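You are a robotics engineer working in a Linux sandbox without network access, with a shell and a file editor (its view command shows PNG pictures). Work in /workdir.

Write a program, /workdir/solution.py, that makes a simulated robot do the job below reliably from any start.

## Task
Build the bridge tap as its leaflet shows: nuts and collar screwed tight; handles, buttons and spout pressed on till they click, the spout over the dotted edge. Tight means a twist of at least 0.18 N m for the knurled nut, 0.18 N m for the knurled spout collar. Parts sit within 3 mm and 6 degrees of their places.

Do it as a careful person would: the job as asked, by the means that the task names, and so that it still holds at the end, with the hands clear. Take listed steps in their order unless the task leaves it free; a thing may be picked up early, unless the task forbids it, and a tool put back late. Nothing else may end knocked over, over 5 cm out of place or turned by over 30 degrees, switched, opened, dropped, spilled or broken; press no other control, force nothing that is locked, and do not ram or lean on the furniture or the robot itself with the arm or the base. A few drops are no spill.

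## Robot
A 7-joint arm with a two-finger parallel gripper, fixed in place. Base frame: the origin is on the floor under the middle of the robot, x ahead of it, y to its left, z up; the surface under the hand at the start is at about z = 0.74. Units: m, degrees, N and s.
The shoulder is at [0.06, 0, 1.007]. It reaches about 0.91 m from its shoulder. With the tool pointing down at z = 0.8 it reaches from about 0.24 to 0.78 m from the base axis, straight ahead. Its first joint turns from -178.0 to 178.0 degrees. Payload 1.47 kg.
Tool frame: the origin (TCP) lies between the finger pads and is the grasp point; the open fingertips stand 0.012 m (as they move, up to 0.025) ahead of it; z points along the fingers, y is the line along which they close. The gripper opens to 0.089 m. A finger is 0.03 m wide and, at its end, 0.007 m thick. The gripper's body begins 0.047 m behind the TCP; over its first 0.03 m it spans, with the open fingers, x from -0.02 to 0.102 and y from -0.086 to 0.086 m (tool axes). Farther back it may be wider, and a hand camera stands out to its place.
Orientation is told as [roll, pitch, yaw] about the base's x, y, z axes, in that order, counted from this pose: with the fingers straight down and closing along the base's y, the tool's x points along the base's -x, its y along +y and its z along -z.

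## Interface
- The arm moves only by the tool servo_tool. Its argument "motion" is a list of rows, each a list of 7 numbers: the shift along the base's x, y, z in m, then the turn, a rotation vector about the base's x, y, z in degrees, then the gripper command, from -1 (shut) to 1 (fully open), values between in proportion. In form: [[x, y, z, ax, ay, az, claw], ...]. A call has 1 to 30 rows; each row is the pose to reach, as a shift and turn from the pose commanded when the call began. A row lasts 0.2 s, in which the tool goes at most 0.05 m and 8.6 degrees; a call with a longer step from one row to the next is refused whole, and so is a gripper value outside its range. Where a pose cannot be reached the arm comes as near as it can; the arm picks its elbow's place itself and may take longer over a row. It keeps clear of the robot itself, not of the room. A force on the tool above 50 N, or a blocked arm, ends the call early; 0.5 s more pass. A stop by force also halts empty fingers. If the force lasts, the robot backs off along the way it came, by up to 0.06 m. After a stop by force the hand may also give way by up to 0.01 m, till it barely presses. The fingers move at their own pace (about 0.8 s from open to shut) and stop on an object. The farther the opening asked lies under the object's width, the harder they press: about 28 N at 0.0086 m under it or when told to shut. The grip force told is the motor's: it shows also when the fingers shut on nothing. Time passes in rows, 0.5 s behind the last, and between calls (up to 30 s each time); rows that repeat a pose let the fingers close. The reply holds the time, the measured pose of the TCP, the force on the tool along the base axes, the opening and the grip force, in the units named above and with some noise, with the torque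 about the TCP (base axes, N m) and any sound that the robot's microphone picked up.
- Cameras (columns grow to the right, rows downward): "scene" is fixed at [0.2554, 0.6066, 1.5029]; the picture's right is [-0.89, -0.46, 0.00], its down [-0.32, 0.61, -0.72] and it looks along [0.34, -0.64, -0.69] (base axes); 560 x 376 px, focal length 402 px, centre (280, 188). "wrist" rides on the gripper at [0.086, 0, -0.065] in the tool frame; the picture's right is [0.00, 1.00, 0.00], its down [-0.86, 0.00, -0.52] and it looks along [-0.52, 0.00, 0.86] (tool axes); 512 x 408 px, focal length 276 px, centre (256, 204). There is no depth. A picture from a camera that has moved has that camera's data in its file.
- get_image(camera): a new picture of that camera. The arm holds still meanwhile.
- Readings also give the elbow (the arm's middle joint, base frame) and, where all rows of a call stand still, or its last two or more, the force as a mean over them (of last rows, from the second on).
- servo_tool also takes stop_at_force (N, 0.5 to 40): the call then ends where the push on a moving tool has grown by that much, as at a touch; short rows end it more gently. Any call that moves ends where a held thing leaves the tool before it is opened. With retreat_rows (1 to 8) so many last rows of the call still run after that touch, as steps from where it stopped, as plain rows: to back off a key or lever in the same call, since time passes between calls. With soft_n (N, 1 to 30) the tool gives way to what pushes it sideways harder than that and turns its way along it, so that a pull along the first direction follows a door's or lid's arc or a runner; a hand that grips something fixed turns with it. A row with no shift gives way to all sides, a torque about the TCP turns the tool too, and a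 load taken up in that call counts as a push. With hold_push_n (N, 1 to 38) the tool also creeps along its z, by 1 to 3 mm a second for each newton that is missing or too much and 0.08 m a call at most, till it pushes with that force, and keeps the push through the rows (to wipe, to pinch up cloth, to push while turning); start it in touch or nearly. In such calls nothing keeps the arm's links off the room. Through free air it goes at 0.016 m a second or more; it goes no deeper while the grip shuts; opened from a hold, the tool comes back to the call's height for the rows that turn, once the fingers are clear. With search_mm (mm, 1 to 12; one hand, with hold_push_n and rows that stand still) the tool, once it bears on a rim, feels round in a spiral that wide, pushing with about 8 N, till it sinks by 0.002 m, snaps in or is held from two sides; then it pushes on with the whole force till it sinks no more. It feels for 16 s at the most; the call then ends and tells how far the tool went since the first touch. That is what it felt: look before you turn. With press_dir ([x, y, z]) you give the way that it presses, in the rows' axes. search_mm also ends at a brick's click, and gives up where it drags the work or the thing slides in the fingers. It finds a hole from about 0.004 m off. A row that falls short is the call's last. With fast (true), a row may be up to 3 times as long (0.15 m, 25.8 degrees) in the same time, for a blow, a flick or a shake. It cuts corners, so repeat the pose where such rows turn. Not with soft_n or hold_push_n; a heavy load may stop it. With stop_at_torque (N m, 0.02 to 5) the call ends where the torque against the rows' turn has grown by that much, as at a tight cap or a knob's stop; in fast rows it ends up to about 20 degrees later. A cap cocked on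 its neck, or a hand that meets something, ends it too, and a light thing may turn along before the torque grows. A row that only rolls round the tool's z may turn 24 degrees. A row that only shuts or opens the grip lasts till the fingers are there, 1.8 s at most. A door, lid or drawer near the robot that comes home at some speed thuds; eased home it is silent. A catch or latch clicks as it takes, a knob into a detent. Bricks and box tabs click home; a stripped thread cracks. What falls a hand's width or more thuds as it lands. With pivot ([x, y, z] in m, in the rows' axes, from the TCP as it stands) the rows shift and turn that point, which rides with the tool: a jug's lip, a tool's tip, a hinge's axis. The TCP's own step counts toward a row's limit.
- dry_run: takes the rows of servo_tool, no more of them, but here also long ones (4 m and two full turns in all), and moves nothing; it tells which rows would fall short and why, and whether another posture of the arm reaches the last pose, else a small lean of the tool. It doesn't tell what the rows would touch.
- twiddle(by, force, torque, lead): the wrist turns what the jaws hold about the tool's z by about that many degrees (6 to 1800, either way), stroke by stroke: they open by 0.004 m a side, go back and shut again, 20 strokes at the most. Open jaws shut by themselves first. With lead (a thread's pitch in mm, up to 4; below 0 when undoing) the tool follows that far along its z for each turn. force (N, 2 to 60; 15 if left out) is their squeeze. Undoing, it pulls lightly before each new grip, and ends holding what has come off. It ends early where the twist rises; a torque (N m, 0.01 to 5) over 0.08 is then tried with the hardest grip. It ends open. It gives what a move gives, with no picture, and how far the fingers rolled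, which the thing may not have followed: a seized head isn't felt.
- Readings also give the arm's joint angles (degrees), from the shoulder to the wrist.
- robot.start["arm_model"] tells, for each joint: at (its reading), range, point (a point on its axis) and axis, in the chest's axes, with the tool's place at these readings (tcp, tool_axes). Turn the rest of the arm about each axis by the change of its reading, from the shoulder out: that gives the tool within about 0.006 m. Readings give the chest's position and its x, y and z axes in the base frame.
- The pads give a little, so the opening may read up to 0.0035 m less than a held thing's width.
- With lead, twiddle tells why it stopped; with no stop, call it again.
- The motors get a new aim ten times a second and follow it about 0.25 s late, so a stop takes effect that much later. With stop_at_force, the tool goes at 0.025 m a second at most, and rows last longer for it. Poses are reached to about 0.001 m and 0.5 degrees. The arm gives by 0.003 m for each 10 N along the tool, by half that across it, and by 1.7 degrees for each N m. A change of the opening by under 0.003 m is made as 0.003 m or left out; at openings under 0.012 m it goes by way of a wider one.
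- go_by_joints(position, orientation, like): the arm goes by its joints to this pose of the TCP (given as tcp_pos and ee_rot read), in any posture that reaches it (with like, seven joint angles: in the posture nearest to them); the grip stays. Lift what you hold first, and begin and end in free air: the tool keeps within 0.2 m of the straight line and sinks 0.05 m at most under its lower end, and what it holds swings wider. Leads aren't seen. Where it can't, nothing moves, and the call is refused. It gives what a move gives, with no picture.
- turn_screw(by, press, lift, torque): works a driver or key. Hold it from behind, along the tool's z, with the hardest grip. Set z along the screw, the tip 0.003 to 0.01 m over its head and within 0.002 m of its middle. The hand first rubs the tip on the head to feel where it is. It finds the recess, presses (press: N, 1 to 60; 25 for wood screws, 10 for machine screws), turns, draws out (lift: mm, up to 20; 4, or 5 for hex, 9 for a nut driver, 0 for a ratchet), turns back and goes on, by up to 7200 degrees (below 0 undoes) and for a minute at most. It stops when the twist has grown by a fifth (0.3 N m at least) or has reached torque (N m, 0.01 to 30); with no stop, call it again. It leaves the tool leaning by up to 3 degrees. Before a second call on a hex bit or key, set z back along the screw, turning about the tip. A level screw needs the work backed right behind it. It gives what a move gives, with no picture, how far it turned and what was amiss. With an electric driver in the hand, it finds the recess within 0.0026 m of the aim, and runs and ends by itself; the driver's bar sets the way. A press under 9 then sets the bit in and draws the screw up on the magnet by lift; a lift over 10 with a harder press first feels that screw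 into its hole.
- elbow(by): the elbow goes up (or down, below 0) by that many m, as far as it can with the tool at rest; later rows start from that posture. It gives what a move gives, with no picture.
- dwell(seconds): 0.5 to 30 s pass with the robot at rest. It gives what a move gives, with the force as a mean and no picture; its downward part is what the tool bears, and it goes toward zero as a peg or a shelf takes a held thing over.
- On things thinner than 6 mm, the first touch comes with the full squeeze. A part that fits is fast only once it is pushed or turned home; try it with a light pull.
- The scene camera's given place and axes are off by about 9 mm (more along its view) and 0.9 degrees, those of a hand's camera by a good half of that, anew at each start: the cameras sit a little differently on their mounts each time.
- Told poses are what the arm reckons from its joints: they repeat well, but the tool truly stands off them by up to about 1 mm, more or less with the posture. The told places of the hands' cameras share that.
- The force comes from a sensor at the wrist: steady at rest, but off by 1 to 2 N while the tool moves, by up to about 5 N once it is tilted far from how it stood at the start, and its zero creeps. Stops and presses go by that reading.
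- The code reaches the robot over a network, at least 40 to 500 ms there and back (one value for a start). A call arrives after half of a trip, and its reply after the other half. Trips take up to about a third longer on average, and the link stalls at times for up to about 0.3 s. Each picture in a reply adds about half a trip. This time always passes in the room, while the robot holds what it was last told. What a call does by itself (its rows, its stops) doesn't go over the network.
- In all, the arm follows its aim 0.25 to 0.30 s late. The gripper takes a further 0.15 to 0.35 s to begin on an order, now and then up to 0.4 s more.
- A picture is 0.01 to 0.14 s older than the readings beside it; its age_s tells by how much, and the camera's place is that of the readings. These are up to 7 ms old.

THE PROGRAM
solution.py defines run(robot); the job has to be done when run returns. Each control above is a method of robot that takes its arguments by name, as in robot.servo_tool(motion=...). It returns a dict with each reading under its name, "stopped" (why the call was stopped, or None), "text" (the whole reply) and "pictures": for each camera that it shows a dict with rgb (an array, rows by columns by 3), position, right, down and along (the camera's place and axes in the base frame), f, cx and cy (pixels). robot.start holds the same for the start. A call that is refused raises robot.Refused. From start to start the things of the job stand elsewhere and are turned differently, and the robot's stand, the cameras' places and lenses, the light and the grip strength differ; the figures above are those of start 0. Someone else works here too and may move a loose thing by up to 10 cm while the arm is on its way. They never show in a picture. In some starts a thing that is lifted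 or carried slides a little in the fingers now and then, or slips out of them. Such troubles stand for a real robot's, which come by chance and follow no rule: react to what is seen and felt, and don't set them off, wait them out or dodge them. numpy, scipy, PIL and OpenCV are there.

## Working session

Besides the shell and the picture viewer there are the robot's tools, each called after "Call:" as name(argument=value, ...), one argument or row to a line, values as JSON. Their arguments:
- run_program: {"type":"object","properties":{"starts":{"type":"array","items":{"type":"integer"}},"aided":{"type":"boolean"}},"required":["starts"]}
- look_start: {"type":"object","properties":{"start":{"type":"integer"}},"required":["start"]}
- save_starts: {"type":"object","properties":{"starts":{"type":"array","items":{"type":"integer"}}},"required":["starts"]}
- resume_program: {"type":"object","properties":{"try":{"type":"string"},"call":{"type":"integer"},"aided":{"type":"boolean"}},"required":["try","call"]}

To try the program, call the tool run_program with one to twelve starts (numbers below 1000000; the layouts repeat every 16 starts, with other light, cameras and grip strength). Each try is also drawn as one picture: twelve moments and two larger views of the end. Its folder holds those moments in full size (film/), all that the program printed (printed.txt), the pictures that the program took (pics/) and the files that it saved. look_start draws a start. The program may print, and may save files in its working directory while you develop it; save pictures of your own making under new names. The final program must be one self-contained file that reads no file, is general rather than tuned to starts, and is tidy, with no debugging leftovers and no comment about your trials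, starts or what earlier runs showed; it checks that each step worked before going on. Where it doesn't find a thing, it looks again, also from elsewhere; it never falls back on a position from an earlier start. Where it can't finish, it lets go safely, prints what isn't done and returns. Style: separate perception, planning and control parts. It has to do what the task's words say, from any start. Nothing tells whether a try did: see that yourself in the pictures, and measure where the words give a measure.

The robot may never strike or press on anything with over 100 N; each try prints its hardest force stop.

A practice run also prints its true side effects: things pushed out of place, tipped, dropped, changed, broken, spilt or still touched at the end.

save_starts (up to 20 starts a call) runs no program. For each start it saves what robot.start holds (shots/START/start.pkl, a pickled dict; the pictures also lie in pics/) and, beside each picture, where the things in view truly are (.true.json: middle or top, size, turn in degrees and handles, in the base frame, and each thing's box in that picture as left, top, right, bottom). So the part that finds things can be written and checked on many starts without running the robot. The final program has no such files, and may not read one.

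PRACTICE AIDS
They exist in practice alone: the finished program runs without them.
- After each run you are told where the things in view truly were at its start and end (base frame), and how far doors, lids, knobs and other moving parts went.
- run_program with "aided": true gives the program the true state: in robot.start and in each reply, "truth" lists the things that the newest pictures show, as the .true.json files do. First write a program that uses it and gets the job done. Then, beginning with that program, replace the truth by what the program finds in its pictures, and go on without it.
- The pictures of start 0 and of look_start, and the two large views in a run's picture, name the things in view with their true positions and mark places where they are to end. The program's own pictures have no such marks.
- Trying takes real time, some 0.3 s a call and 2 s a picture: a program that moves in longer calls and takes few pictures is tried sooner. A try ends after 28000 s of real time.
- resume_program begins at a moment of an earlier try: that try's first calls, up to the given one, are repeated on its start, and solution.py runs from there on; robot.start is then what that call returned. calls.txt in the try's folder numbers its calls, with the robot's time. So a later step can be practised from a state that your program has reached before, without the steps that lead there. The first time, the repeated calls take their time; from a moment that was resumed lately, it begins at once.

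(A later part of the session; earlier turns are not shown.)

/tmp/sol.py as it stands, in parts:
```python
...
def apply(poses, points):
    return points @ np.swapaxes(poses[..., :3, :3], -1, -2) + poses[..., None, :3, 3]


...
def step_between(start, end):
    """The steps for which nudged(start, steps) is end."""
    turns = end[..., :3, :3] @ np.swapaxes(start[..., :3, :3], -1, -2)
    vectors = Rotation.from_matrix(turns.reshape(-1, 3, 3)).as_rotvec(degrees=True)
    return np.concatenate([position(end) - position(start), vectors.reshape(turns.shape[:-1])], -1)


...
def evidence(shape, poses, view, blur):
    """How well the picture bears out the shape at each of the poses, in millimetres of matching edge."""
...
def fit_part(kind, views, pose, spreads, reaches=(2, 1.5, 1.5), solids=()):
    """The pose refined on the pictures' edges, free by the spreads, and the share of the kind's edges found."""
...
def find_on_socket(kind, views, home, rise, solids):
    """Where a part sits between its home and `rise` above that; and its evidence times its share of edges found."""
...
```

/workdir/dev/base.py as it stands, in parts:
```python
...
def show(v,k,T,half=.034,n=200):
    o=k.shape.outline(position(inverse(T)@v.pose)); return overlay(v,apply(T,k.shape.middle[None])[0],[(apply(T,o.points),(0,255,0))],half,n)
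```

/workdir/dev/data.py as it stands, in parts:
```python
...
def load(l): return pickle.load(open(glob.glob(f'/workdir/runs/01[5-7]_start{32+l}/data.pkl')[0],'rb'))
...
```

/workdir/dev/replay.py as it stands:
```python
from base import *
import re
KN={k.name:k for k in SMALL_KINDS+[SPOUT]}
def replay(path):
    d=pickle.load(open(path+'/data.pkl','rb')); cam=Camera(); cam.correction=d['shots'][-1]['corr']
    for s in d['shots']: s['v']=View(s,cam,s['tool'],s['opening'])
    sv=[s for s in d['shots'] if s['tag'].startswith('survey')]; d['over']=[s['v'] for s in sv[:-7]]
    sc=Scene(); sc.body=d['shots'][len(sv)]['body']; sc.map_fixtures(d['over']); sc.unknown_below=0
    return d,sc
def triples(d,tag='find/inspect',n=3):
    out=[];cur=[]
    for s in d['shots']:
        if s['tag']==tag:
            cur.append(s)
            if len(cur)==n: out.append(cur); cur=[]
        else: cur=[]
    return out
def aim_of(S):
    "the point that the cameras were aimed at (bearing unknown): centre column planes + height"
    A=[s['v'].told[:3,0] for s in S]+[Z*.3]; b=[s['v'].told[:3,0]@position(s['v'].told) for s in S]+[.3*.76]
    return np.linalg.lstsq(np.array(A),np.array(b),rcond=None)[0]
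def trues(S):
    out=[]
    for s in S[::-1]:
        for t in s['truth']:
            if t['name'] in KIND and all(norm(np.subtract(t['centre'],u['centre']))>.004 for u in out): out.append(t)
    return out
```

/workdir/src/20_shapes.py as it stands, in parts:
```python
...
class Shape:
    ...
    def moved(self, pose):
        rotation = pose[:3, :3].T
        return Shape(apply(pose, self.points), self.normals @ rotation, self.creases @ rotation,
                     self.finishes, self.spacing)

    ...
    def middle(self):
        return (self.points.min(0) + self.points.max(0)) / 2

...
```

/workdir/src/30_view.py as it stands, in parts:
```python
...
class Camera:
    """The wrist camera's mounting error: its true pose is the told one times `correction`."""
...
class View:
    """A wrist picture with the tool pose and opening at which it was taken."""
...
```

```bash
cd /workdir; for s in 96 101; do echo "== $s"; sed -n '/^mounted: spout collar/,$p' runs/025_start$s/log.txt | cut -c1-190 | head -60; done
```

```text
== 96
mounted: spout collar (middle)
#1165 2111s inspect(<spout [ 727.1 -314.7  863.6] tilt 0 einf>) -> <spout [ 727.1 -314.7  863.6] tilt 0 einf> 
#1165 2111s slanted(<spout [ 727.1 -314.7  863.6] tilt 0 einf>, [640.5 -50.1 847.3] t0 y-180) -> <g w20/34 lean 30> 
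    confirm <spout [ 727.3 -314.4  863.6] tilt 0 einf> TRUE swan neck spout d[ 0.7 -0.6 -0.6] tilt 0 yaw 0.0
#1180 2140s grip(spout, <g w20/34 lean 30>) ->  tcp [ 719.3 -260.3  879.8] w20.0 F[-1.  1.  0.]
    locate_held [0. 0. 0. 0. 0. 0.] ref [ 0.2 -0.6  0.2]  TRUE  d[-0.5 -1.4  0. ] tilt 0 yaw -89.0
   INJECTED slip
#1185 2150s hover_over(spout (middle)) !! INJECTED slip | tcp [ 640.5  -41.5 1052.2] w20.0 F[-1.  1. -2.]
trying again, as INJECTED slip
#1192 2167s feel_down(0.0081) -> False tcp [415.8 318.  768.4] w20.0 F[-1.  1. -2.]
#1194 2170s put_down([478.6 209.6 760.1] t90 y30) ->  tcp [394.5 355.6 793.5] w34.0 F[-1.  1.  0.]
#1203 2182s examine(spout, [640.5 -50.1 847.3] t0 y-180, 0.0440) ->  
#1231 2220s inspect(<spout [472.3 329.2 750.6] tilt 91 einf>) -> <spout [472.3 329.2 750.6] tilt 91 einf> 
#1231 2220s slanted(<spout [472.3 329.2 750.6] tilt 91 einf>, [640.5 -50.1 847.3] t0 y-180) -> <g w20/34 lean 45> 
    confirm <spout [472.1 329.2 750.5] tilt 91 einf> TRUE swan neck spout d[-0.1  1.8  1.5] tilt 91 yaw -32.0
#1244 2242s grip(spout, <g w20/34 lean 45>) ->  tcp [421.9 307.2 770.8] w20.0 F[-1.  1.  0.]
    locate_held [0. 0. 0. 0. 0. 0.] ref [ 0.2 -0.6  0.2]  TRUE  d[-0.6  1.3  2.5] tilt 0 yaw -89.0
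    locate_body [-0.4  1.  -0.   0.   0.  -0.1]
#1250 2253s hover_over(spout (middle)) -> [640.  -27.8 963. ] t135 y90 
#1256 2264s feel_down(0.0438, 0.0015) -> True tcp [640.7 -28.4 994.3] w20.0 F[-2.  1. -1.]
   INJECTED weak
trying again, as INJECTED not home
#1268 2280s examine(spout, [640.1 -49.1 847.3] t0 y-180, 0.0440) -> <spout [583.1 -48.  951.4] tilt 4 e80> 
#1268 2280s restanding(<spout [583.1 -48.  951.4] tilt 4 e80>) -> (<g w20/34 lean 82>, [589.6 364.6 750. ] t90 y-90) 
    confirm <spout [582.2 -47.6 951. ] tilt 3 e80> TRUE swan neck spout d[-2.2  0.6  2. ] tilt 3 yaw -92.0
#1284 2305s grip(spout, <g w20/34 lean 82>) ->  tcp [633.4 -67.5 993.6] w20.0 F[-2.  1. -0.]
#1292 2324s feel_down(0.0085) -> True tcp [442.2 365.  770.4] w20.0 F[-1.  0. -2.]
#1294 2327s put_down([589.6 364.6 750. ] t90 y-90) ->  tcp [435.2 365.8 819.7] w34.4 F[-1.  1. -0.]
#1304 2340s inspect(<spout [481.2 311.5 750.7] tilt 91 einf>) -> <spout [481.2 311.5 750.7] tilt 91 einf> 
#1304 2340s slanted(<spout [481.2 311.5 750.7] tilt 91 einf>, [640.1 -49.1 847.3] t0 y-180) -> <g w20/34 lean 45> 
    confirm <spout [481.1 311.6 750.7] tilt 91 einf> TRUE swan neck spout d[-2.1 -0.6  1.3] tilt 91 yaw 153.0
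#1317 2359s grip(spout, <g w20/34 lean 45>) ->  tcp [475.5 366.1 770.1] w20.0 F[-1.  0.  0.]
    locate_held [0. 0. 0. 0. 0. 0.] ref [ 0.2 -0.6  0.2]  TRUE  d[-0.6 -0.8  2. ] tilt 0 yaw -90.0
    locate_body [ 0.  -0.9 -0.   0.   0.  -0. ]
#1325 2373s hover_over(spout (middle)) -> [640.2 -69.8 961.6] t135 y-90 
#1333 2391s feel_down(0.0441, 0.0015) -> True tcp [640.  -69.2 959.7] w20.0 F[-1.  1. -1.]
       press tcp [640.  -69.4 959.5] w20.0 F[-1.  1.  6.] [-0.04, -0.2, -0.09]
       press tcp [639.8 -69.6 959.2] w20.0 F[-1.  1. 12.] [0.07, -0.14, -0.08]
   #1336 servo_tool None ['heard: snap'] 
       press tcp [639.4 -69.1 958.3] w20.0 F[-1.  1. 18.] [0.04, -0.14, -0.11]
       press tcp [639.5 -69.  958.3] w20.0 F[-3.  2.  1.] [-0.01, -0.27, -0.08]
#1337 2398s press(39, 0.9526) ->  tcp [639.5 -69.  958.3] w20.0 F[-3.  2.  1.]
mounted: spout (middle)
== 101
mounted: spout collar (middle)
#1113 2290s inspect(<spout [ 728.3 -512.9  863. ] tilt 0 einf>) -> <spout [ 728.3 -512.9  863. ] tilt 0 einf> 
#1113 2290s slanted(<spout [ 728.3 -512.9  863. ] tilt 0 einf>, [ 640.2 -248.6  846.6] t0 y180) -> <g w20/34 lean 45> 
    confirm <spout [ 728.6 -513.1  862.9] tilt 0 einf> TRUE swan neck spout d[-0.6 -1.9  0.1] tilt 0 yaw 0.0
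#1128 2321s grip(spout, <g w20/34 lean 45>) ->  tcp [ 720.4 -458.8  873.3] w19.9 F[-1. -1.  1.]
    locate_held [0. 0. 0. 0. 0. 0.] ref [-0.7 -1.2 -0.1]  TRUE  d[-0.3 -3.4 -0.3] tilt 4 yaw -88.0
    locate_body [-0.4  0.3 -0.   0.   0.  -0. ]
#1135 2334s hover_over(spout (middle)) -> [ 639.8 -240.5  964.5] t135 y90 
#1141 2347s feel_down(0.0440, 0.0015) -> True tcp [ 640.5 -240.2 1005. ] w19.9 F[-2.  0. -2.]
       press tcp [ 640.1 -240.4 1004.6] w19.9 F[-2. -0.  5.] [-0.08, -0.37, 0.22]
       press tcp [ 640.1 -240.3 1004.6] w19.9 F[-2. -0.  6.] [-0.08, -0.32, 0.22]
       press tcp [ 639.8 -240.2 1004.6] w19.9 F[-1. -1. -0.] [-0.13, -0.34, 0.22]
#1144 2352s press(7, 0.9995) ->  tcp [ 639.8 -240.2 1004.6] w19.9 F[-1. -1. -0.]
#1149 2360s feel_down(0.0440, 0.0015) -> True tcp [ 641.2 -240.  1005. ] w19.9 F[-1. -1. -0.]
       press tcp [ 640.8 -239.6 1005. ] w19.9 F[-1. -0.  6.] [-0.02, -0.45, 0.23]
       press tcp [ 640.7 -239.6 1005. ] w19.9 F[-1. -0.  6.] [-0.02, -0.44, 0.22]
       press tcp [ 641.  -239.9 1005. ] w19.9 F[-1. -1.  0.] [-0.14, -0.36, 0.22]
#1152 2365s press(7, 0.9995) ->  tcp [ 641.  -239.9 1005. ] w19.9 F[-1. -1.  0.]
#1157 2373s feel_down(0.0435, 0.0015) -> True tcp [ 640.9 -239.3 1005. ] w19.9 F[-2. -0. -1.]
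       press tcp [ 640.5 -239.  1005. ] w19.9 F[-1. -0.  6.] [-0.12, -0.47, 0.22]
       press tcp [ 640.4 -239.  1005. ] w19.9 F[-1. -0.  6.] [-0.12, -0.46, 0.22]
       press tcp [ 640.6 -239.3 1005. ] w19.9 F[-1. -1.  0.] [-0.16, -0.37, 0.22]
#1160 2378s press(7, 0.9995) ->  tcp [ 640.6 -239.3 1005. ] w19.9 F[-1. -1.  0.]
#1163 2383s feel_down(0.0441, 0.0015) -> True tcp [ 639.3 -239.7 1004.8] w19.9 F[-1. -0. -0.]
       press tcp [ 639.2 -238.9 1004.5] w19.9 F[-1. -0.  6.] [-0.09, -0.29, 0.19]
       press tcp [ 639.1 -239.  1004.5] w19.9 F[-1. -0.  7.] [-0.08, -0.26, 0.18]
       press tcp [ 639.2 -239.2 1004.5] w19.9 F[-1. -1.  0.] [-0.11, -0.32, 0.22]
#1166 2388s press(7, 0.9995) ->  tcp [ 639.2 -239.2 1004.5] w19.9 F[-1. -1.  0.]
#1171 2396s feel_down(0.0435, 0.0015) -> True tcp [ 639.  -240.8 1005. ] w19.9 F[-2. -0.  0.]
       press tcp [ 638.6 -240.5 1005. ] w19.9 F[-2. -0.  6.] [-0.09, -0.17, 0.2]
       press tcp [ 638.6 -240.5 1005. ] w19.9 F[-2. -0.  6.] [-0.08, -0.18, 0.2]
       press tcp [ 638.8 -240.7 1005. ] w19.9 F[-1. -0. -0.] [-0.13, -0.31, 0.2]
#1174 2400s press(7, 0.9995) ->  tcp [ 638.8 -240.7 1005. ] w19.9 F[-1. -0. -0.]
#1179 2409s feel_down(0.0442, 0.0015) -> True tcp [ 639.7 -241.9 1004.6] w19.9 F[-1. -0. -0.]
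       press tcp [ 639.4 -241.6 1004.6] w19.9 F[-2. -0.  6.] [-0.06, -0.18, 0.2]
       press tcp [ 639.5 -241.6 1004.6] w19.9 F[-2. -0.  6.] [-0.08, -0.18, 0.2]
       press tcp [ 639.7 -241.8 1004.6] w19.9 F[-1. -1.  0.] [-0.1, -0.3, 0.19]
#1182 2413s press(7, 0.9995) ->  tcp [ 639.7 -241.8 1004.6] w19.9 F[-1. -1.  0.]
#1185 2419s feel_down(0.0441, 0.0015) -> True tcp [ 640.1 -240.8 1004.9] w19.9 F[-2.  0. -0.]
       press tcp [ 639.8 -240.8 1004.8] w19.9 F[-1. -0.  6.] [-0.01, -0.35, 0.22]
       press tcp [ 639.8 -240.9 1004.8] w19.9 F[-2. -0.  6.] [-0.01, -0.35, 0.22]
       press tcp [ 640.1 -241.2 1004.9] w19.9 F[-2. -0.  0.] [-0.01, -0.23, 0.21]
#1188 2423s press(7, 0.9995) ->  tcp [ 640.1 -241.2 1004.9] w19.9 F[-2. -0.  0.]
#1193 2432s feel_down(0.0448, 0.0015) -> True tcp [ 642.2 -240.4 1004.9] w19.9 F[-2.  0. -0.]
       press tcp [ 641.3 -240.7 1004.9] w19.9 F[-1. -0.  6.] [-0.1, -0.37, 0.17]
       press tcp [ 641.3 -240.7 1004.9] w19.9 F[-1. -0.  6.] [-0.1, -0.36, 0.18]
       press tcp [ 641.7 -241.  1004.9] w19.9 F[-2.  0.  0.] [-0.05, -0.17, 0.19]
#1196 2436s press(7, 0.9995) ->  tcp [ 641.7 -241.  1004.9] w19.9 F[-2.  0.  0.]
#1201 2445s feel_down(0.0437, 0.0015) -> True tcp [ 641.4 -239.3 1004.9] w19.9 F[-2.  0. -0.]
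       press tcp [ 640.9 -239.1 1004.8] w19.9 F[-1. -0.  6.] [-0.14, -0.44, 0.2]
       press tcp [ 640.9 -239.1 1004.8] w19.9 F[-1. -0.  6.] [-0.14, -0.43, 0.2]
       press tcp [ 641.2 -239.5 1004.8] w19.9 F[-1. -0. -0.] [-0.17, -0.31, 0.19]
#1204 2450s press(7, 0.9995) ->  tcp [ 641.2 -239.5 1004.8] w19.9 F[-1. -0. -0.]
#1209 2458s feel_down(0.0439, 0.0015) -> True tcp [ 639.2 -238.4 1004.8] w19.9 F[-2. -0. -0.]
       press tcp [ 639.2 -238.4 1004.8] w19.9 F[-2. -0.  6.] [-0.14, -0.21, 0.2]
       press tcp [ 639.2 -238.4 1004.8] w19.9 F[-2. -0.  6.] [-0.13, -0.2, 0.19]
       press tcp [ 639.4 -238.6 1004.8] w19.9 F[-1. -0.  0.] [-0.12, -0.32, 0.19]
#1212 2462s press(7, 0.9995) ->  tcp [ 639.4 -238.6 1004.8] w19.9 F[-1. -0.  0.]
#1217 2471s feel_down(0.0444, 0.0015) -> True tcp [ 638.5 -238.7 1004.9] w19.9 F[-1.  0. -0.]
       press tcp [ 638.4 -238.4 1004.8] w19.9 F[-1. -0.  6.] [-0.12, -0.27, 0.19]
```

```bash
cd /workdir; for s in 98 99 100 101 103; do echo "== $s"; sed -n '/^mounted: spout collar/,$p' runs/025_start$s/log.txt | grep -v "       press\|press(7\|^trying\|slanted(\|hindrance" | awk '/feel_down\(0.04/{n++; if(n>1)next} !/feel_down\(0.04/{n=0} {print}' | cut -c1-170 | head -34; done
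```

```text
== 98
mounted: spout collar (middle)
#1297 2453s inspect(<spout [ 726.6 -314.8  863.2] tilt 0 einf>) -> <spout [ 726.6 -314.8  863.2] tilt 0 einf> 
    confirm <spout [ 726.6 -314.3  863.2] tilt 0 einf> TRUE swan neck spout d[ 1.4 -0.7 -0.2] tilt 0 yaw 0.0
#1312 2479s grip(spout, <g w20/34 lean 45>) ->  tcp [ 719.7 -260.4  890.5] w20.1 F[ 0.  1. -1.]
    locate_held [0. 0. 0. 0. 0. 0.] ref [ 0.1 -0.4 -0. ]  TRUE  d[ 0.  -1.3  0.1] tilt 0 yaw -89.0
   INJECTED slip
#1319 2491s hover_over(spout (middle)) !! INJECTED slip | tcp [ 640.  -42. 1062.] w20.1 F[-1.  0. -2.]
#1325 2507s feel_down(0.0089) -> False tcp [409.7 306.8 770.3] w20.1 F[-0.  1. -3.]
#1327 2511s put_down([477.  189.1 763.2] t90 y30) ->  tcp [392.3 336.8 805.8] w33.9 F[-0.  1. -1.]
#1336 2525s examine(spout, [639.9 -49.9 846.8] t0 y-180, 0.0440) ->  
#1364 2566s inspect(<spout [469.9 307.9 750.3] tilt 91 einf>) -> <spout [469.9 307.9 750.3] tilt 91 einf> 
    confirm <spout [469.9 307.9 750.6] tilt 91 einf> TRUE swan neck spout d[0.1 2.1 1.4] tilt 91 yaw -32.0
#1378 2591s grip(spout, <g w20/34 lean 45>) ->  tcp [410.9 299.9 769.6] w20.1 F[-0.  1. -1.]
    locate_held [0. 0. 0. 0. 0. 0.] ref [ 0.1 -0.4 -0. ]  TRUE  d[-0.3  1.   1.5] tilt 0 yaw -90.0
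    locate_body [ 0.1 -0.1  0.   0.   0.   0. ]
#1384 2602s hover_over(spout (middle)) -> [639.9 -30.1 978.7] t135 y90 
#1393 2622s feel_down(0.0436, 0.0015) -> False tcp [640.  -30.5 977.2] w20.1 F[-1.  1. -2.]
   INJECTED weak
#1406 2640s examine(spout, [640.  -50.  846.8] t0 y-180, 0.0440) ->  
#1420 2660s inspect(<spout collar [ 839.5 -122.1  760.3] tilt 121 e0>) ->   cpu5
#1452 2702s sweep(1) ->   cpu48
#1465 2754s inspect(<spout collar [600.2 174.8 773.6] tilt 49 e0>) ->   cpu5
#1465 2754s doubt_all() ->  
#1480 2783s inspect(<valve shroud [726.9  -1.7 777.2] tilt 62 e0>) ->   cpu62
   #1490 go_by_joints the force on the tool passed its limit at 50 N (the readings are from after the stop); the commanded pose is now the measured one [] 
#1490 2829s inspect(<spout collar [821.2 -93.7 763.5] tilt 35 e0>) !! the arm was stopped on its way: the force on the tool passed its limit at 50 N (the readings are fro
   #1500 servo_tool stopped in row 3: the arm was blocked (hand on something outside); the commanded pose is now the measured one [] 
#1500 2845s inspect(<spout collar [821.2 -93.7 763.5] tilt 35 e0>) !! a straight move fell short: stopped in row 3: the arm was blocked (hand on something outside); the c
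#1513 2863s inspect(<spout collar [821.2 -93.7 763.5] tilt 35 e0>) ->   cpu5
#1527 2888s inspect(<valve shroud [835.3  80.4 766.5] tilt 68 e0>) ->   cpu4
#1542 2915s inspect(<valve shroud [ 701.7 -517.2  760.3] tilt 94 e0>) ->   cpu11
   #1555 go_by_joints None ['heard: pop, pop'] 
#1557 2947s inspect(<knurled nut [ 658.9 -196.3  772.9] tilt 152 e0>) ->   cpu42
#1573 3002s inspect(<spout collar [ 900.8 -334.9  757.9] tilt 152 e0>) ->   cpu27
== 99
mounted: spout collar (middle)
#1451 2956s inspect(<spout [ 726.6 -314.7  863.5] tilt 0 einf>) -> <spout [ 726.6 -314.7  863.5] tilt 0 einf> 
    confirm <spout [ 726.6 -314.7  863.5] tilt 0 einf> TRUE swan neck spout d[ 1.4 -0.3 -0.5] tilt 0 yaw 0.0
#1473 2989s inspect(<spout [ 726.4 -314.4  863.5] tilt 0 einf>) -> <spout [ 726.4 -314.4  863.5] tilt 0 einf> 
    confirm <spout [ 726.7 -314.   863.4] tilt 0 einf> TRUE swan neck spout d[ 1.3 -1.  -0.4] tilt 0 yaw 0.0
#1488 3018s grip(spout, <g w20/34 lean 45>) ->  tcp [ 721.4 -259.6  873.2] w20.0 F[-1. -2.  0.]
    locate_held [0. 0. 0. 0. 0. 0.] ref [ 0.5 -0.7  0.5]  TRUE  d[ 0.1 -2.   0. ] tilt 0 yaw -88.0
   INJECTED slip
#1495 3031s hover_over(spout (middle)) !! INJECTED slip | tcp [ 640.9  -41.9 1044.4] w20.0 F[ 1. -1. -3.]
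#1504 3048s feel_down(0.0083) -> False tcp [ 406.2 -372.4  770.9] w20.0 F[-0. -2. -2.]
#1506 3052s put_down([ 489.3 -455.1  763.5] t90 y45) ->  tcp [ 380.8 -346.7  806.2] w34.0 F[ 0. -2. -0.]
#1517 3067s examine(spout, [640.7 -50.  847.1] t0 y-180, 0.0440) ->  
#1544 3106s inspect(<spout [ 454.4 -345.   748.6] tilt 88 einf>) -> <spout [ 454.4 -345.   748.6] tilt 88 einf> 
    confirm <spout [ 454.4 -344.8  748.6] tilt 88 einf> TRUE swan neck spout d[-3.4  2.8  3.4] tilt 91 yaw -17.0
#1556 3124s grip(spout, <g w20/34 lean 60>) ->  tcp [ 389.9 -359.4  771.8] w20.0 F[ 0. -2.  0.]
    locate_held [0. 0. 0. 0. 0. 0.] ref [ 0.5 -0.7  0.5]  TRUE  d[0.  2.8 5.8] tilt 3 yaw -88.0
    locate_body [0. 0. 0. 0. 0. 0.]
#1578 3157s hover_over(spout (middle)) !! the tap's body is not where it was | tcp [430.2 -50.1 908.1] w20.0 F[-2. -1. -2.]
#1585 3172s feel_down(0.0080) -> False tcp [ 386.1 -333.8  774.4] w20.0 F[ 0. -1.  0.]
#1587 3175s put_down([ 458.3 -461.2  749.8] t90 y30) ->  tcp [ 373.3 -312.2  817. ] w34.4 F[ 0. -1. -0.]
#1596 3188s examine(spout, [640.7 -50.  847.1] t0 y-180, 0.0440) ->  
#1606 3200s inspect(<spout [ 449.6 -338.   750.9] tilt 91 einf>) -> <spout [ 449.6 -338.   750.9] tilt 91 einf> 
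    confirm <spout [ 449.4 -337.6  750.5] tilt 91 einf> TRUE swan neck spout d[-0.4  1.6  1.5] tilt 91 yaw -33.0
#1623 3228s grip(spout, <g w20/34 lean 45>) ->  tcp [ 391.7 -343.8  770.6] w20.0 F[ 1. -1. -0.]
    locate_held [0. 0. 0. 0. 0. 0.] ref [ 0.5 -0.7  0.5]  TRUE  d[-0.6  0.5  2.2] tilt 1 yaw -90.0
    locate_body [-0.7  0.5  0.   0.   0.  -0. ]
#1629 3239s hover_over(spout (middle)) -> [640.  -29.6 979. ] t135 y90 
#1638 3258s feel_down(0.0437, 0.0015) -> False tcp [639.7 -29.6 977.1] w20.0 F[ 2. -1. -3.]
   INJECTED weak
#1651 3274s examine(spout, [640.  -49.4 847.1] t0 y-180, 0.0440) ->  
#1662 3289s inspect(<valve shroud [283.8  32.8 764.5] tilt 85 e0>) ->   cpu15
#1672 3317s inspect(<spout collar [ 326.7 -219.6  754.1] tilt 16 e0>) ->   cpu10
#1682 3338s inspect(<spout collar [ 395.5 -412.7  753.2] tilt 14 e0>) ->   cpu9
#1693 3362s inspect(<valve shroud [280.8 178.3 763.1] tilt 97 e0>) ->   cpu9
== 100
mounted: spout collar (middle)
#1132 2188s inspect(<spout [ 725.8 -416.3  863.5] tilt 0 einf>) -> <spout [ 725.8 -416.3  863.5] tilt 0 einf> 
    confirm <spout [ 725.5 -415.7  863.5] tilt 0 einf> TRUE swan neck spout d[ 2.5  0.7 -0.5] tilt 0 yaw 0.0
#1145 2210s grip(spout, <g w20/34 lean 30>) ->  tcp [ 718.5 -361.5  878.8] w20.1 F[-1. -1.  1.]
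   REFUSED go_by_joints it found no way there; nothing moved
    locate_held [0. 0. 0. 0. 0. 0.] ref [ 0.4 -0.7  0.1]  TRUE  d[ 0.4 -1.6  1.3] tilt 1 yaw -88.0
   INJECTED slip
#1151 2223s hover_over(spout (middle)) !! INJECTED slip | tcp [ 639.7 -143.1 1051.9] w20.1 F[-1. -1. -1.]
#1158 2241s feel_down(0.0086) -> False tcp [455.8 239.8 768.4] w20.1 F[-1. -0. -0.]
#1160 2244s put_down([487.8 119.4 760. ] t90 y15) ->  tcp [444.1 282.1 793.1] w34.0 F[-1. -0.  1.]
#1169 2258s examine(spout, [ 639.3 -151.6  847. ] t0 y180, 0.0440) ->  
#1179 2274s inspect(<spout [512.4 236.2 751.2] tilt 91 einf>) -> <spout [512.4 236.2 751.2] tilt 91 einf> 
    confirm <spout [512.1 236.2 750.6] tilt 91 einf> TRUE swan neck spout d[-0.1  3.8  1.4] tilt 91 yaw -47.0
#1193 2299s grip(spout, <g w20/34 lean 45>) ->  tcp [458.  228.5 772. ] w20.1 F[-1. -0.  1.]
    locate_held [ 21.3  -0.1 -33.4   0.   22.8   0. ] ref [ 0.4 -0.7  0.1]  TRUE  d[ 0.8 -4.2 -1.6] tilt 26 yaw -82.0
#1199 2311s hover_over(spout (middle)) !! the spout has slipped in the fingers | tcp [ 639.4 -130.4 1042.6] w20.1 F[-1. -0. -1.]
#1205 2327s feel_down(0.0095) -> False tcp [460.4 221.2 774.6] w20.1 F[-2. -0.  2.]
#1207 2330s put_down([487.8 119.4 749.8] t90 y15) ->  tcp [455.5 239.8 819.9] w34.3 F[-1. -0.  1.]
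#1216 2343s examine(spout, [ 639.3 -151.6  847. ] t0 y180, 0.0440) ->  
#1226 2357s inspect(<spout [512.  237.2 751. ] tilt 91 einf>) -> <spout [512.  237.2 751. ] tilt 91 einf> 
    confirm <spout [511.5 237.2 750.4] tilt 91 einf> TRUE swan neck spout d[-0.5  3.8  1.6] tilt 91 yaw -47.0
#1240 2383s grip(spout, <g w20/34 lean 45>) ->  tcp [457.3 228.2 769.6] w20.1 F[-1.  0.  2.]
    locate_held [0. 0. 0. 0. 0. 0.] ref [ 0.4 -0.7  0.1]  TRUE  d[-0.4  1.6  2.5] tilt 0 yaw -89.0
    locate_body [0.3 0.4 0.  0.  0.  0.1]
#1246 2396s hover_over(spout (middle)) -> [ 639.6 -131.4  961.3] t135 y90 
#1254 2415s feel_down(0.0434, 0.0015) -> False tcp [ 639.3 -131.   960. ] w20.1 F[-1. -0. -1.]
   INJECTED weak
#1267 2433s examine(spout, [ 639.6 -151.2  847. ] t0 y-180, 0.0440) ->  
   #1273 go_by_joints the arm was blocked (forearm on something outside); the commanded pose is now the measured one ['heard: snap'] 
#1273 2442s inspect(<valve seat [777.2 -88.4 751.8] tilt 32 e0>) !! the arm was stopped on its way: the arm was blocked (forearm on something outside); the commanded pose
#1286 2459s inspect(<valve seat [777.2 -88.4 751.8] tilt 32 e0>) ->   cpu15
   #1288 go_by_joints the arm was blocked; the commanded pose is now the measured one [] 
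#1288 2477s inspect(<valve seat [ 855.2 -410.5  744. ] tilt 18 e0>) !! the arm was stopped on its way: the arm was blocked; the commanded pose is now the measured one | t
   #1291 go_by_joints the arm was blocked; the commanded pose is now the measured one [] 
== 101
mounted: spout collar (middle)
#1113 2290s inspect(<spout [ 728.3 -512.9  863. ] tilt 0 einf>) -> <spout [ 728.3 -512.9  863. ] tilt 0 einf> 
    confirm <spout [ 728.6 -513.1  862.9] tilt 0 einf> TRUE swan neck spout d[-0.6 -1.9  0.1] tilt 0 yaw 0.0
#1128 2321s grip(spout, <g w20/34 lean 45>) ->  tcp [ 720.4 -458.8  873.3] w19.9 F[-1. -1.  1.]
    locate_held [0. 0. 0. 0. 0. 0.] ref [-0.7 -1.2 -0.1]  TRUE  d[-0.3 -3.4 -0.3] tilt 4 yaw -88.0
    locate_body [-0.4  0.3 -0.   0.   0.  -0. ]
#1135 2334s hover_over(spout (middle)) -> [ 639.8 -240.5  964.5] t135 y90 
#1141 2347s feel_down(0.0440, 0.0015) -> True tcp [ 640.5 -240.2 1005. ] w19.9 F[-2.  0. -2.]
   INJECTED weak
#1257 2534s examine(spout, [ 639.8 -248.3  846.6] t0 y180, 0.0440) ->  
#1271 2558s inspect(<cross handle [ 508.2 -847.9  764.8] tilt 67 e0>) ->  
#1284 2577s inspect(<valve shroud [ 914.7 -549.3  758.5] tilt 101 e0>) ->   cpu6
#1293 2592s inspect(<spout collar [ 850.8 -817.5  753.1] tilt 168 e0>) -> <blue button [ 878.9 -800.5  747.8] tilt 46 e57> 
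#1327 2641s sweep(1) ->   cpu4
#1327 2641s doubt_all() ->  
   #1330 go_by_joints the arm was blocked (forearm on something outside); the commanded pose is now the measured one ['heard: snap'] 
#1330 2650s inspect(<knurled nut [ 813.5 -267.9  749.8] tilt 9 e0>) !! the arm was stopped on its way: the arm was blocked (forearm on something outside); the commanded p
   #1333 go_by_joints the arm was blocked (forearm on something outside); the commanded pose is now the measured one [] 
#1333 2655s inspect(<knurled nut [ 813.5 -267.9  749.8] tilt 9 e0>) !! the arm was stopped on its way: the arm was blocked (forearm on something outside); the commanded p
   #1336 go_by_joints the arm was blocked; the commanded pose is now the measured one [] 
#1336 2660s inspect(<knurled nut [ 813.5 -267.9  749.8] tilt 9 e0>) !! the arm was stopped on its way: the arm was blocked; the commanded pose is now the measured one | t
   #1339 go_by_joints the arm was blocked (forearm on something outside); the commanded pose is now the measured one [] 
#1339 2665s inspect(<knurled nut [ 813.5 -267.9  749.8] tilt 9 e0>) !! the arm was stopped on its way: the arm was blocked (forearm on something outside); the commanded p
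   #1342 go_by_joints the arm was blocked (forearm on something outside); the commanded pose is now the measured one [] 
#1342 2669s inspect(<knurled nut [ 813.5 -267.9  749.8] tilt 9 e0>) !! the arm was stopped on its way: the arm was blocked (forearm on something outside); the commanded p
   #1345 go_by_joints the arm was blocked (forearm on something outside); the commanded pose is now the measured one [] 
#1345 2674s inspect(<knurled nut [ 813.5 -267.9  749.8] tilt 9 e0>) !! the arm was stopped on its way: the arm was blocked (forearm on something outside); the commanded p
   #1348 go_by_joints the arm was blocked (forearm on something outside); the commanded pose is now the measured one [] 
#1348 2679s inspect(<knurled nut [ 813.5 -267.9  749.8] tilt 9 e0>) !! the arm was stopped on its way: the arm was blocked (forearm on something outside); the commanded p
stopped, as too many tries went wrong; not done: spout (middle)
== 103
mounted: spout collar (middle)
#1291 2455s inspect(<spout [ 291.  -736.5  863.1] tilt 0 einf>) -> <spout [ 291.  -736.5  863.1] tilt 0 einf> 
    confirm <spout [ 290.4 -735.2  863.1] tilt 0 einf> TRUE swan neck spout d[ 1.6 -2.8 -0.1] tilt 0 yaw -45.0
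#1304 2479s grip(spout, <g w20/34 lean 30>) ->  tcp [ 325.8 -692.8  879.3] w20.0 F[-1. -1.  0.]
   REFUSED go_by_joints it found no way there; nothing moved
    locate_held [0. 0. 0. 0. 0. 0.] ref [-0.5 -0.7  0.2]  TRUE  d[-2.1 -2.   0.5] tilt 1 yaw -132.0
   INJECTED slip
#1310 2493s hover_over(spout (middle)) !! INJECTED slip | tcp [ 423.4 -482.2 1051.6] w20.0 F[ 0.  2. -2.]
#1317 2511s feel_down(0.0083) -> False tcp [538.9 -72.5 768.1] w20.0 F[ 1.  3. -2.]
#1319 2515s put_down([ 477.3 -180.6  759.7] t90 y-30) ->  tcp [560.9 -34.5 793.1] w34.0 F[1. 3. 0.]
#1329 2529s examine(spout, [ 417.3 -488.1  846.8] t0 y135, 0.0440) ->  
#1339 2546s inspect(<spout [ 577.1 -111.3  754.5] tilt 87 einf>) -> <spout [ 577.1 -111.3  754.5] tilt 87 einf> 
    confirm <spout [ 577.1 -111.3  754.5] tilt 87 einf> TRUE swan neck spout d[-0.1 -1.7 -2.5] tilt 91 yaw -92.0
#1374 2600s inspect(<spout [ 576.3 -114.5  750.3] tilt 91 einf>) -> <spout [ 576.3 -114.5  750.3] tilt 91 einf> 
    confirm <spout [ 576.3 -114.4  750.4] tilt 91 einf> TRUE swan neck spout d[0.7 1.4 1.6] tilt 91 yaw -92.0
#1387 2624s grip(spout, <g w20/34 lean 45>) ->  tcp [532.5 -82.8 770.1] w20.0 F[1. 3. 1.]
    locate_held [0. 0. 0. 0. 0. 0.] ref [-0.5 -0.7  0.2]  TRUE  d[0.6 0.9 2. ] tilt 1 yaw -135.0
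    locate_body [-0.1 -0.   0.   0.   0.  -0. ]
#1393 2636s hover_over(spout (middle)) -> [ 431.2 -474.1  961.1] t135 y45 
#1400 2654s feel_down(0.0441, 0.0015) -> False tcp [ 430.9 -473.9  959.9] w20.0 F[0. 4. 1.]
   INJECTED weak
#1413 2672s examine(spout, [ 417.2 -488.1  846.8] t0 y135, 0.0440) ->  
#1426 2694s inspect(<valve shroud [ 457.7 -627.9  771.1] tilt 108 e0>) ->   cpu8
#1458 2742s sweep(1) ->   cpu9
#1458 2742s doubt_all() ->  
   #1462 go_by_joints None ['heard: snap'] 
   #1463 go_by_joints the force on the tool passed its limit at 62 N (the readings are from after the stop); the commanded pose is now the measured one [] 
#1463 2757s inspect(<spout collar [ 223.9 -182.3  759.4] tilt 81 e0>) !! the arm was stopped on its way: the force on the tool passed its limit at 62 N (the readings are 
   #1466 go_by_joints the force on the tool passed its limit at 57 N (the readings are from after the stop); the commanded pose is now the measured one [] 
#1466 2763s inspect(<spout collar [ 223.9 -182.3  759.4] tilt 81 e0>) !! the arm was stopped on its way: the force on the tool passed its limit at 57 N (the readings are 
   #1469 go_by_joints the force on the tool passed its limit at 50 N (the readings are from after the stop); the commanded pose is now the measured one [] 
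#1469 2767s inspect(<spout collar [ 223.9 -182.3  759.4] tilt 81 e0>) !! the arm was stopped on its way: the force on the tool passed its limit at 50 N (the readings are 
   #1471 servo_tool None ['heard: pop'] 
   #1472 go_by_joints the force on the tool passed its limit at 58 N (the readings are from after the stop); the commanded pose is now the measured one ['heard: snap'] 
```

```bash
cd /workdir; cat > dev/t_x.py <<'E'
from replay import *
ims=[]
for st in (98,99,100,101,103):
    d=pickle.load(open(f'runs/025_start{st}/data.pkl','rb'))
    E=[s for s in d['shots'] if s['step']==14 and 'examine' in s['tag']]
    hov=[s['call'] for s in d['shots'] if s['step']==14 and 'hover' in s['tag']][-1]
    E=[s for s in E if s['call']>hov][:2]; cam=Camera(); cam.correction=E[0]['corr']; V=[View(s,cam,s['tool'],s['opening']) for s in E]
    home=E[0]['body']@LEAFLET[-1].place; tap=moved(BODY_SOLIDS,E[0]['body'])
    print(st,[(t['centre'],t['yaw'],t['tilt']) for t in E[0]['truth'] if 'swan' in t['name']],apply(home,SPOUT.shape.middle[None])[0])
    p,sc=find_on_socket(SPOUT,V,home,.044,tap); q,sh=fit_part(SPOUT,V,home,[.002]*3+[3]*3,(8,5,3,2,1.5),tap)
    print('   found',step_between(home,p)*[1e3,1e3,1e3,1,1,1],sc,'wide',step_between(home,q)*[1e3,1e3,1e3,1,1,1],sh,[evidence(SPOUT.shape,q[None],v,.001)[0].round() for v in V])
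    ims+=[show(v,SPOUT,q,.12,400) for v in V]
cv2.imwrite('v/a.png',np.vstack([np.hstack(ims[:4]),np.hstack(ims[4:8])])[...,::-1])
E
OMP_NUM_THREADS=1 python3 dev/t_x.py
```

```text
98 [([0.58, -0.049, 0.953], -91.0, 3)] [ 0.586 -0.05   0.955]
   found [-1.46   0.117 -0.924  0.276  0.63   0.132] -5.3498206287785095 wide [ 0.637 -0.236  0.232  0.799 -1.825 -1.844] 0.31053585 [np.float64(-91.0), np.float64(116.0)]
99 [([0.582, -0.05, 0.954], -90.0, 2)] [ 0.586 -0.05   0.956]
   found [-0.489 -0.905 -1.089 -0.55   0.33   0.443] -0.5310353973975476 wide [ 0.663 -0.071 -2.494  0.118 -1.396 -0.003] 0.57070583 [np.float64(92.0), np.float64(147.0)]
100 [([0.581, -0.149, 0.953], -91.0, 3)] [ 0.586 -0.151  0.956]
   found [ 0.55  -0.777 -0.009  0.003 -0.476 -0.201] -3.73959954856956 wide [ 0.139  0.246 -0.343  0.666 -1.194 -1.418] 0.34730345 [np.float64(-101.0), np.float64(102.0)]
101 [([0.587, -0.223, 0.952], -118.0, 3)] [ 0.586 -0.248  0.955]
   found [-2.178  0.182 -0.984  0.203  0.986 -0.133] -28.741640429773096 wide [-2.062  0.4   -0.864  0.986  0.728 -1.835] 0.19449727 [np.float64(-215.0), np.float64(-155.0)]
103 [([0.376, -0.445, 0.953], -135.0, 3)] [ 0.379 -0.45   0.955]
   found [-0.304  0.805 -0.065  0.155 -0.333 -0.268] -1.039909540497756 wide [ 0.117  0.844  0.003  0.019 -1.145 -1.265] 0.34702313 [np.float64(-115.0), np.float64(135.0)]
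```

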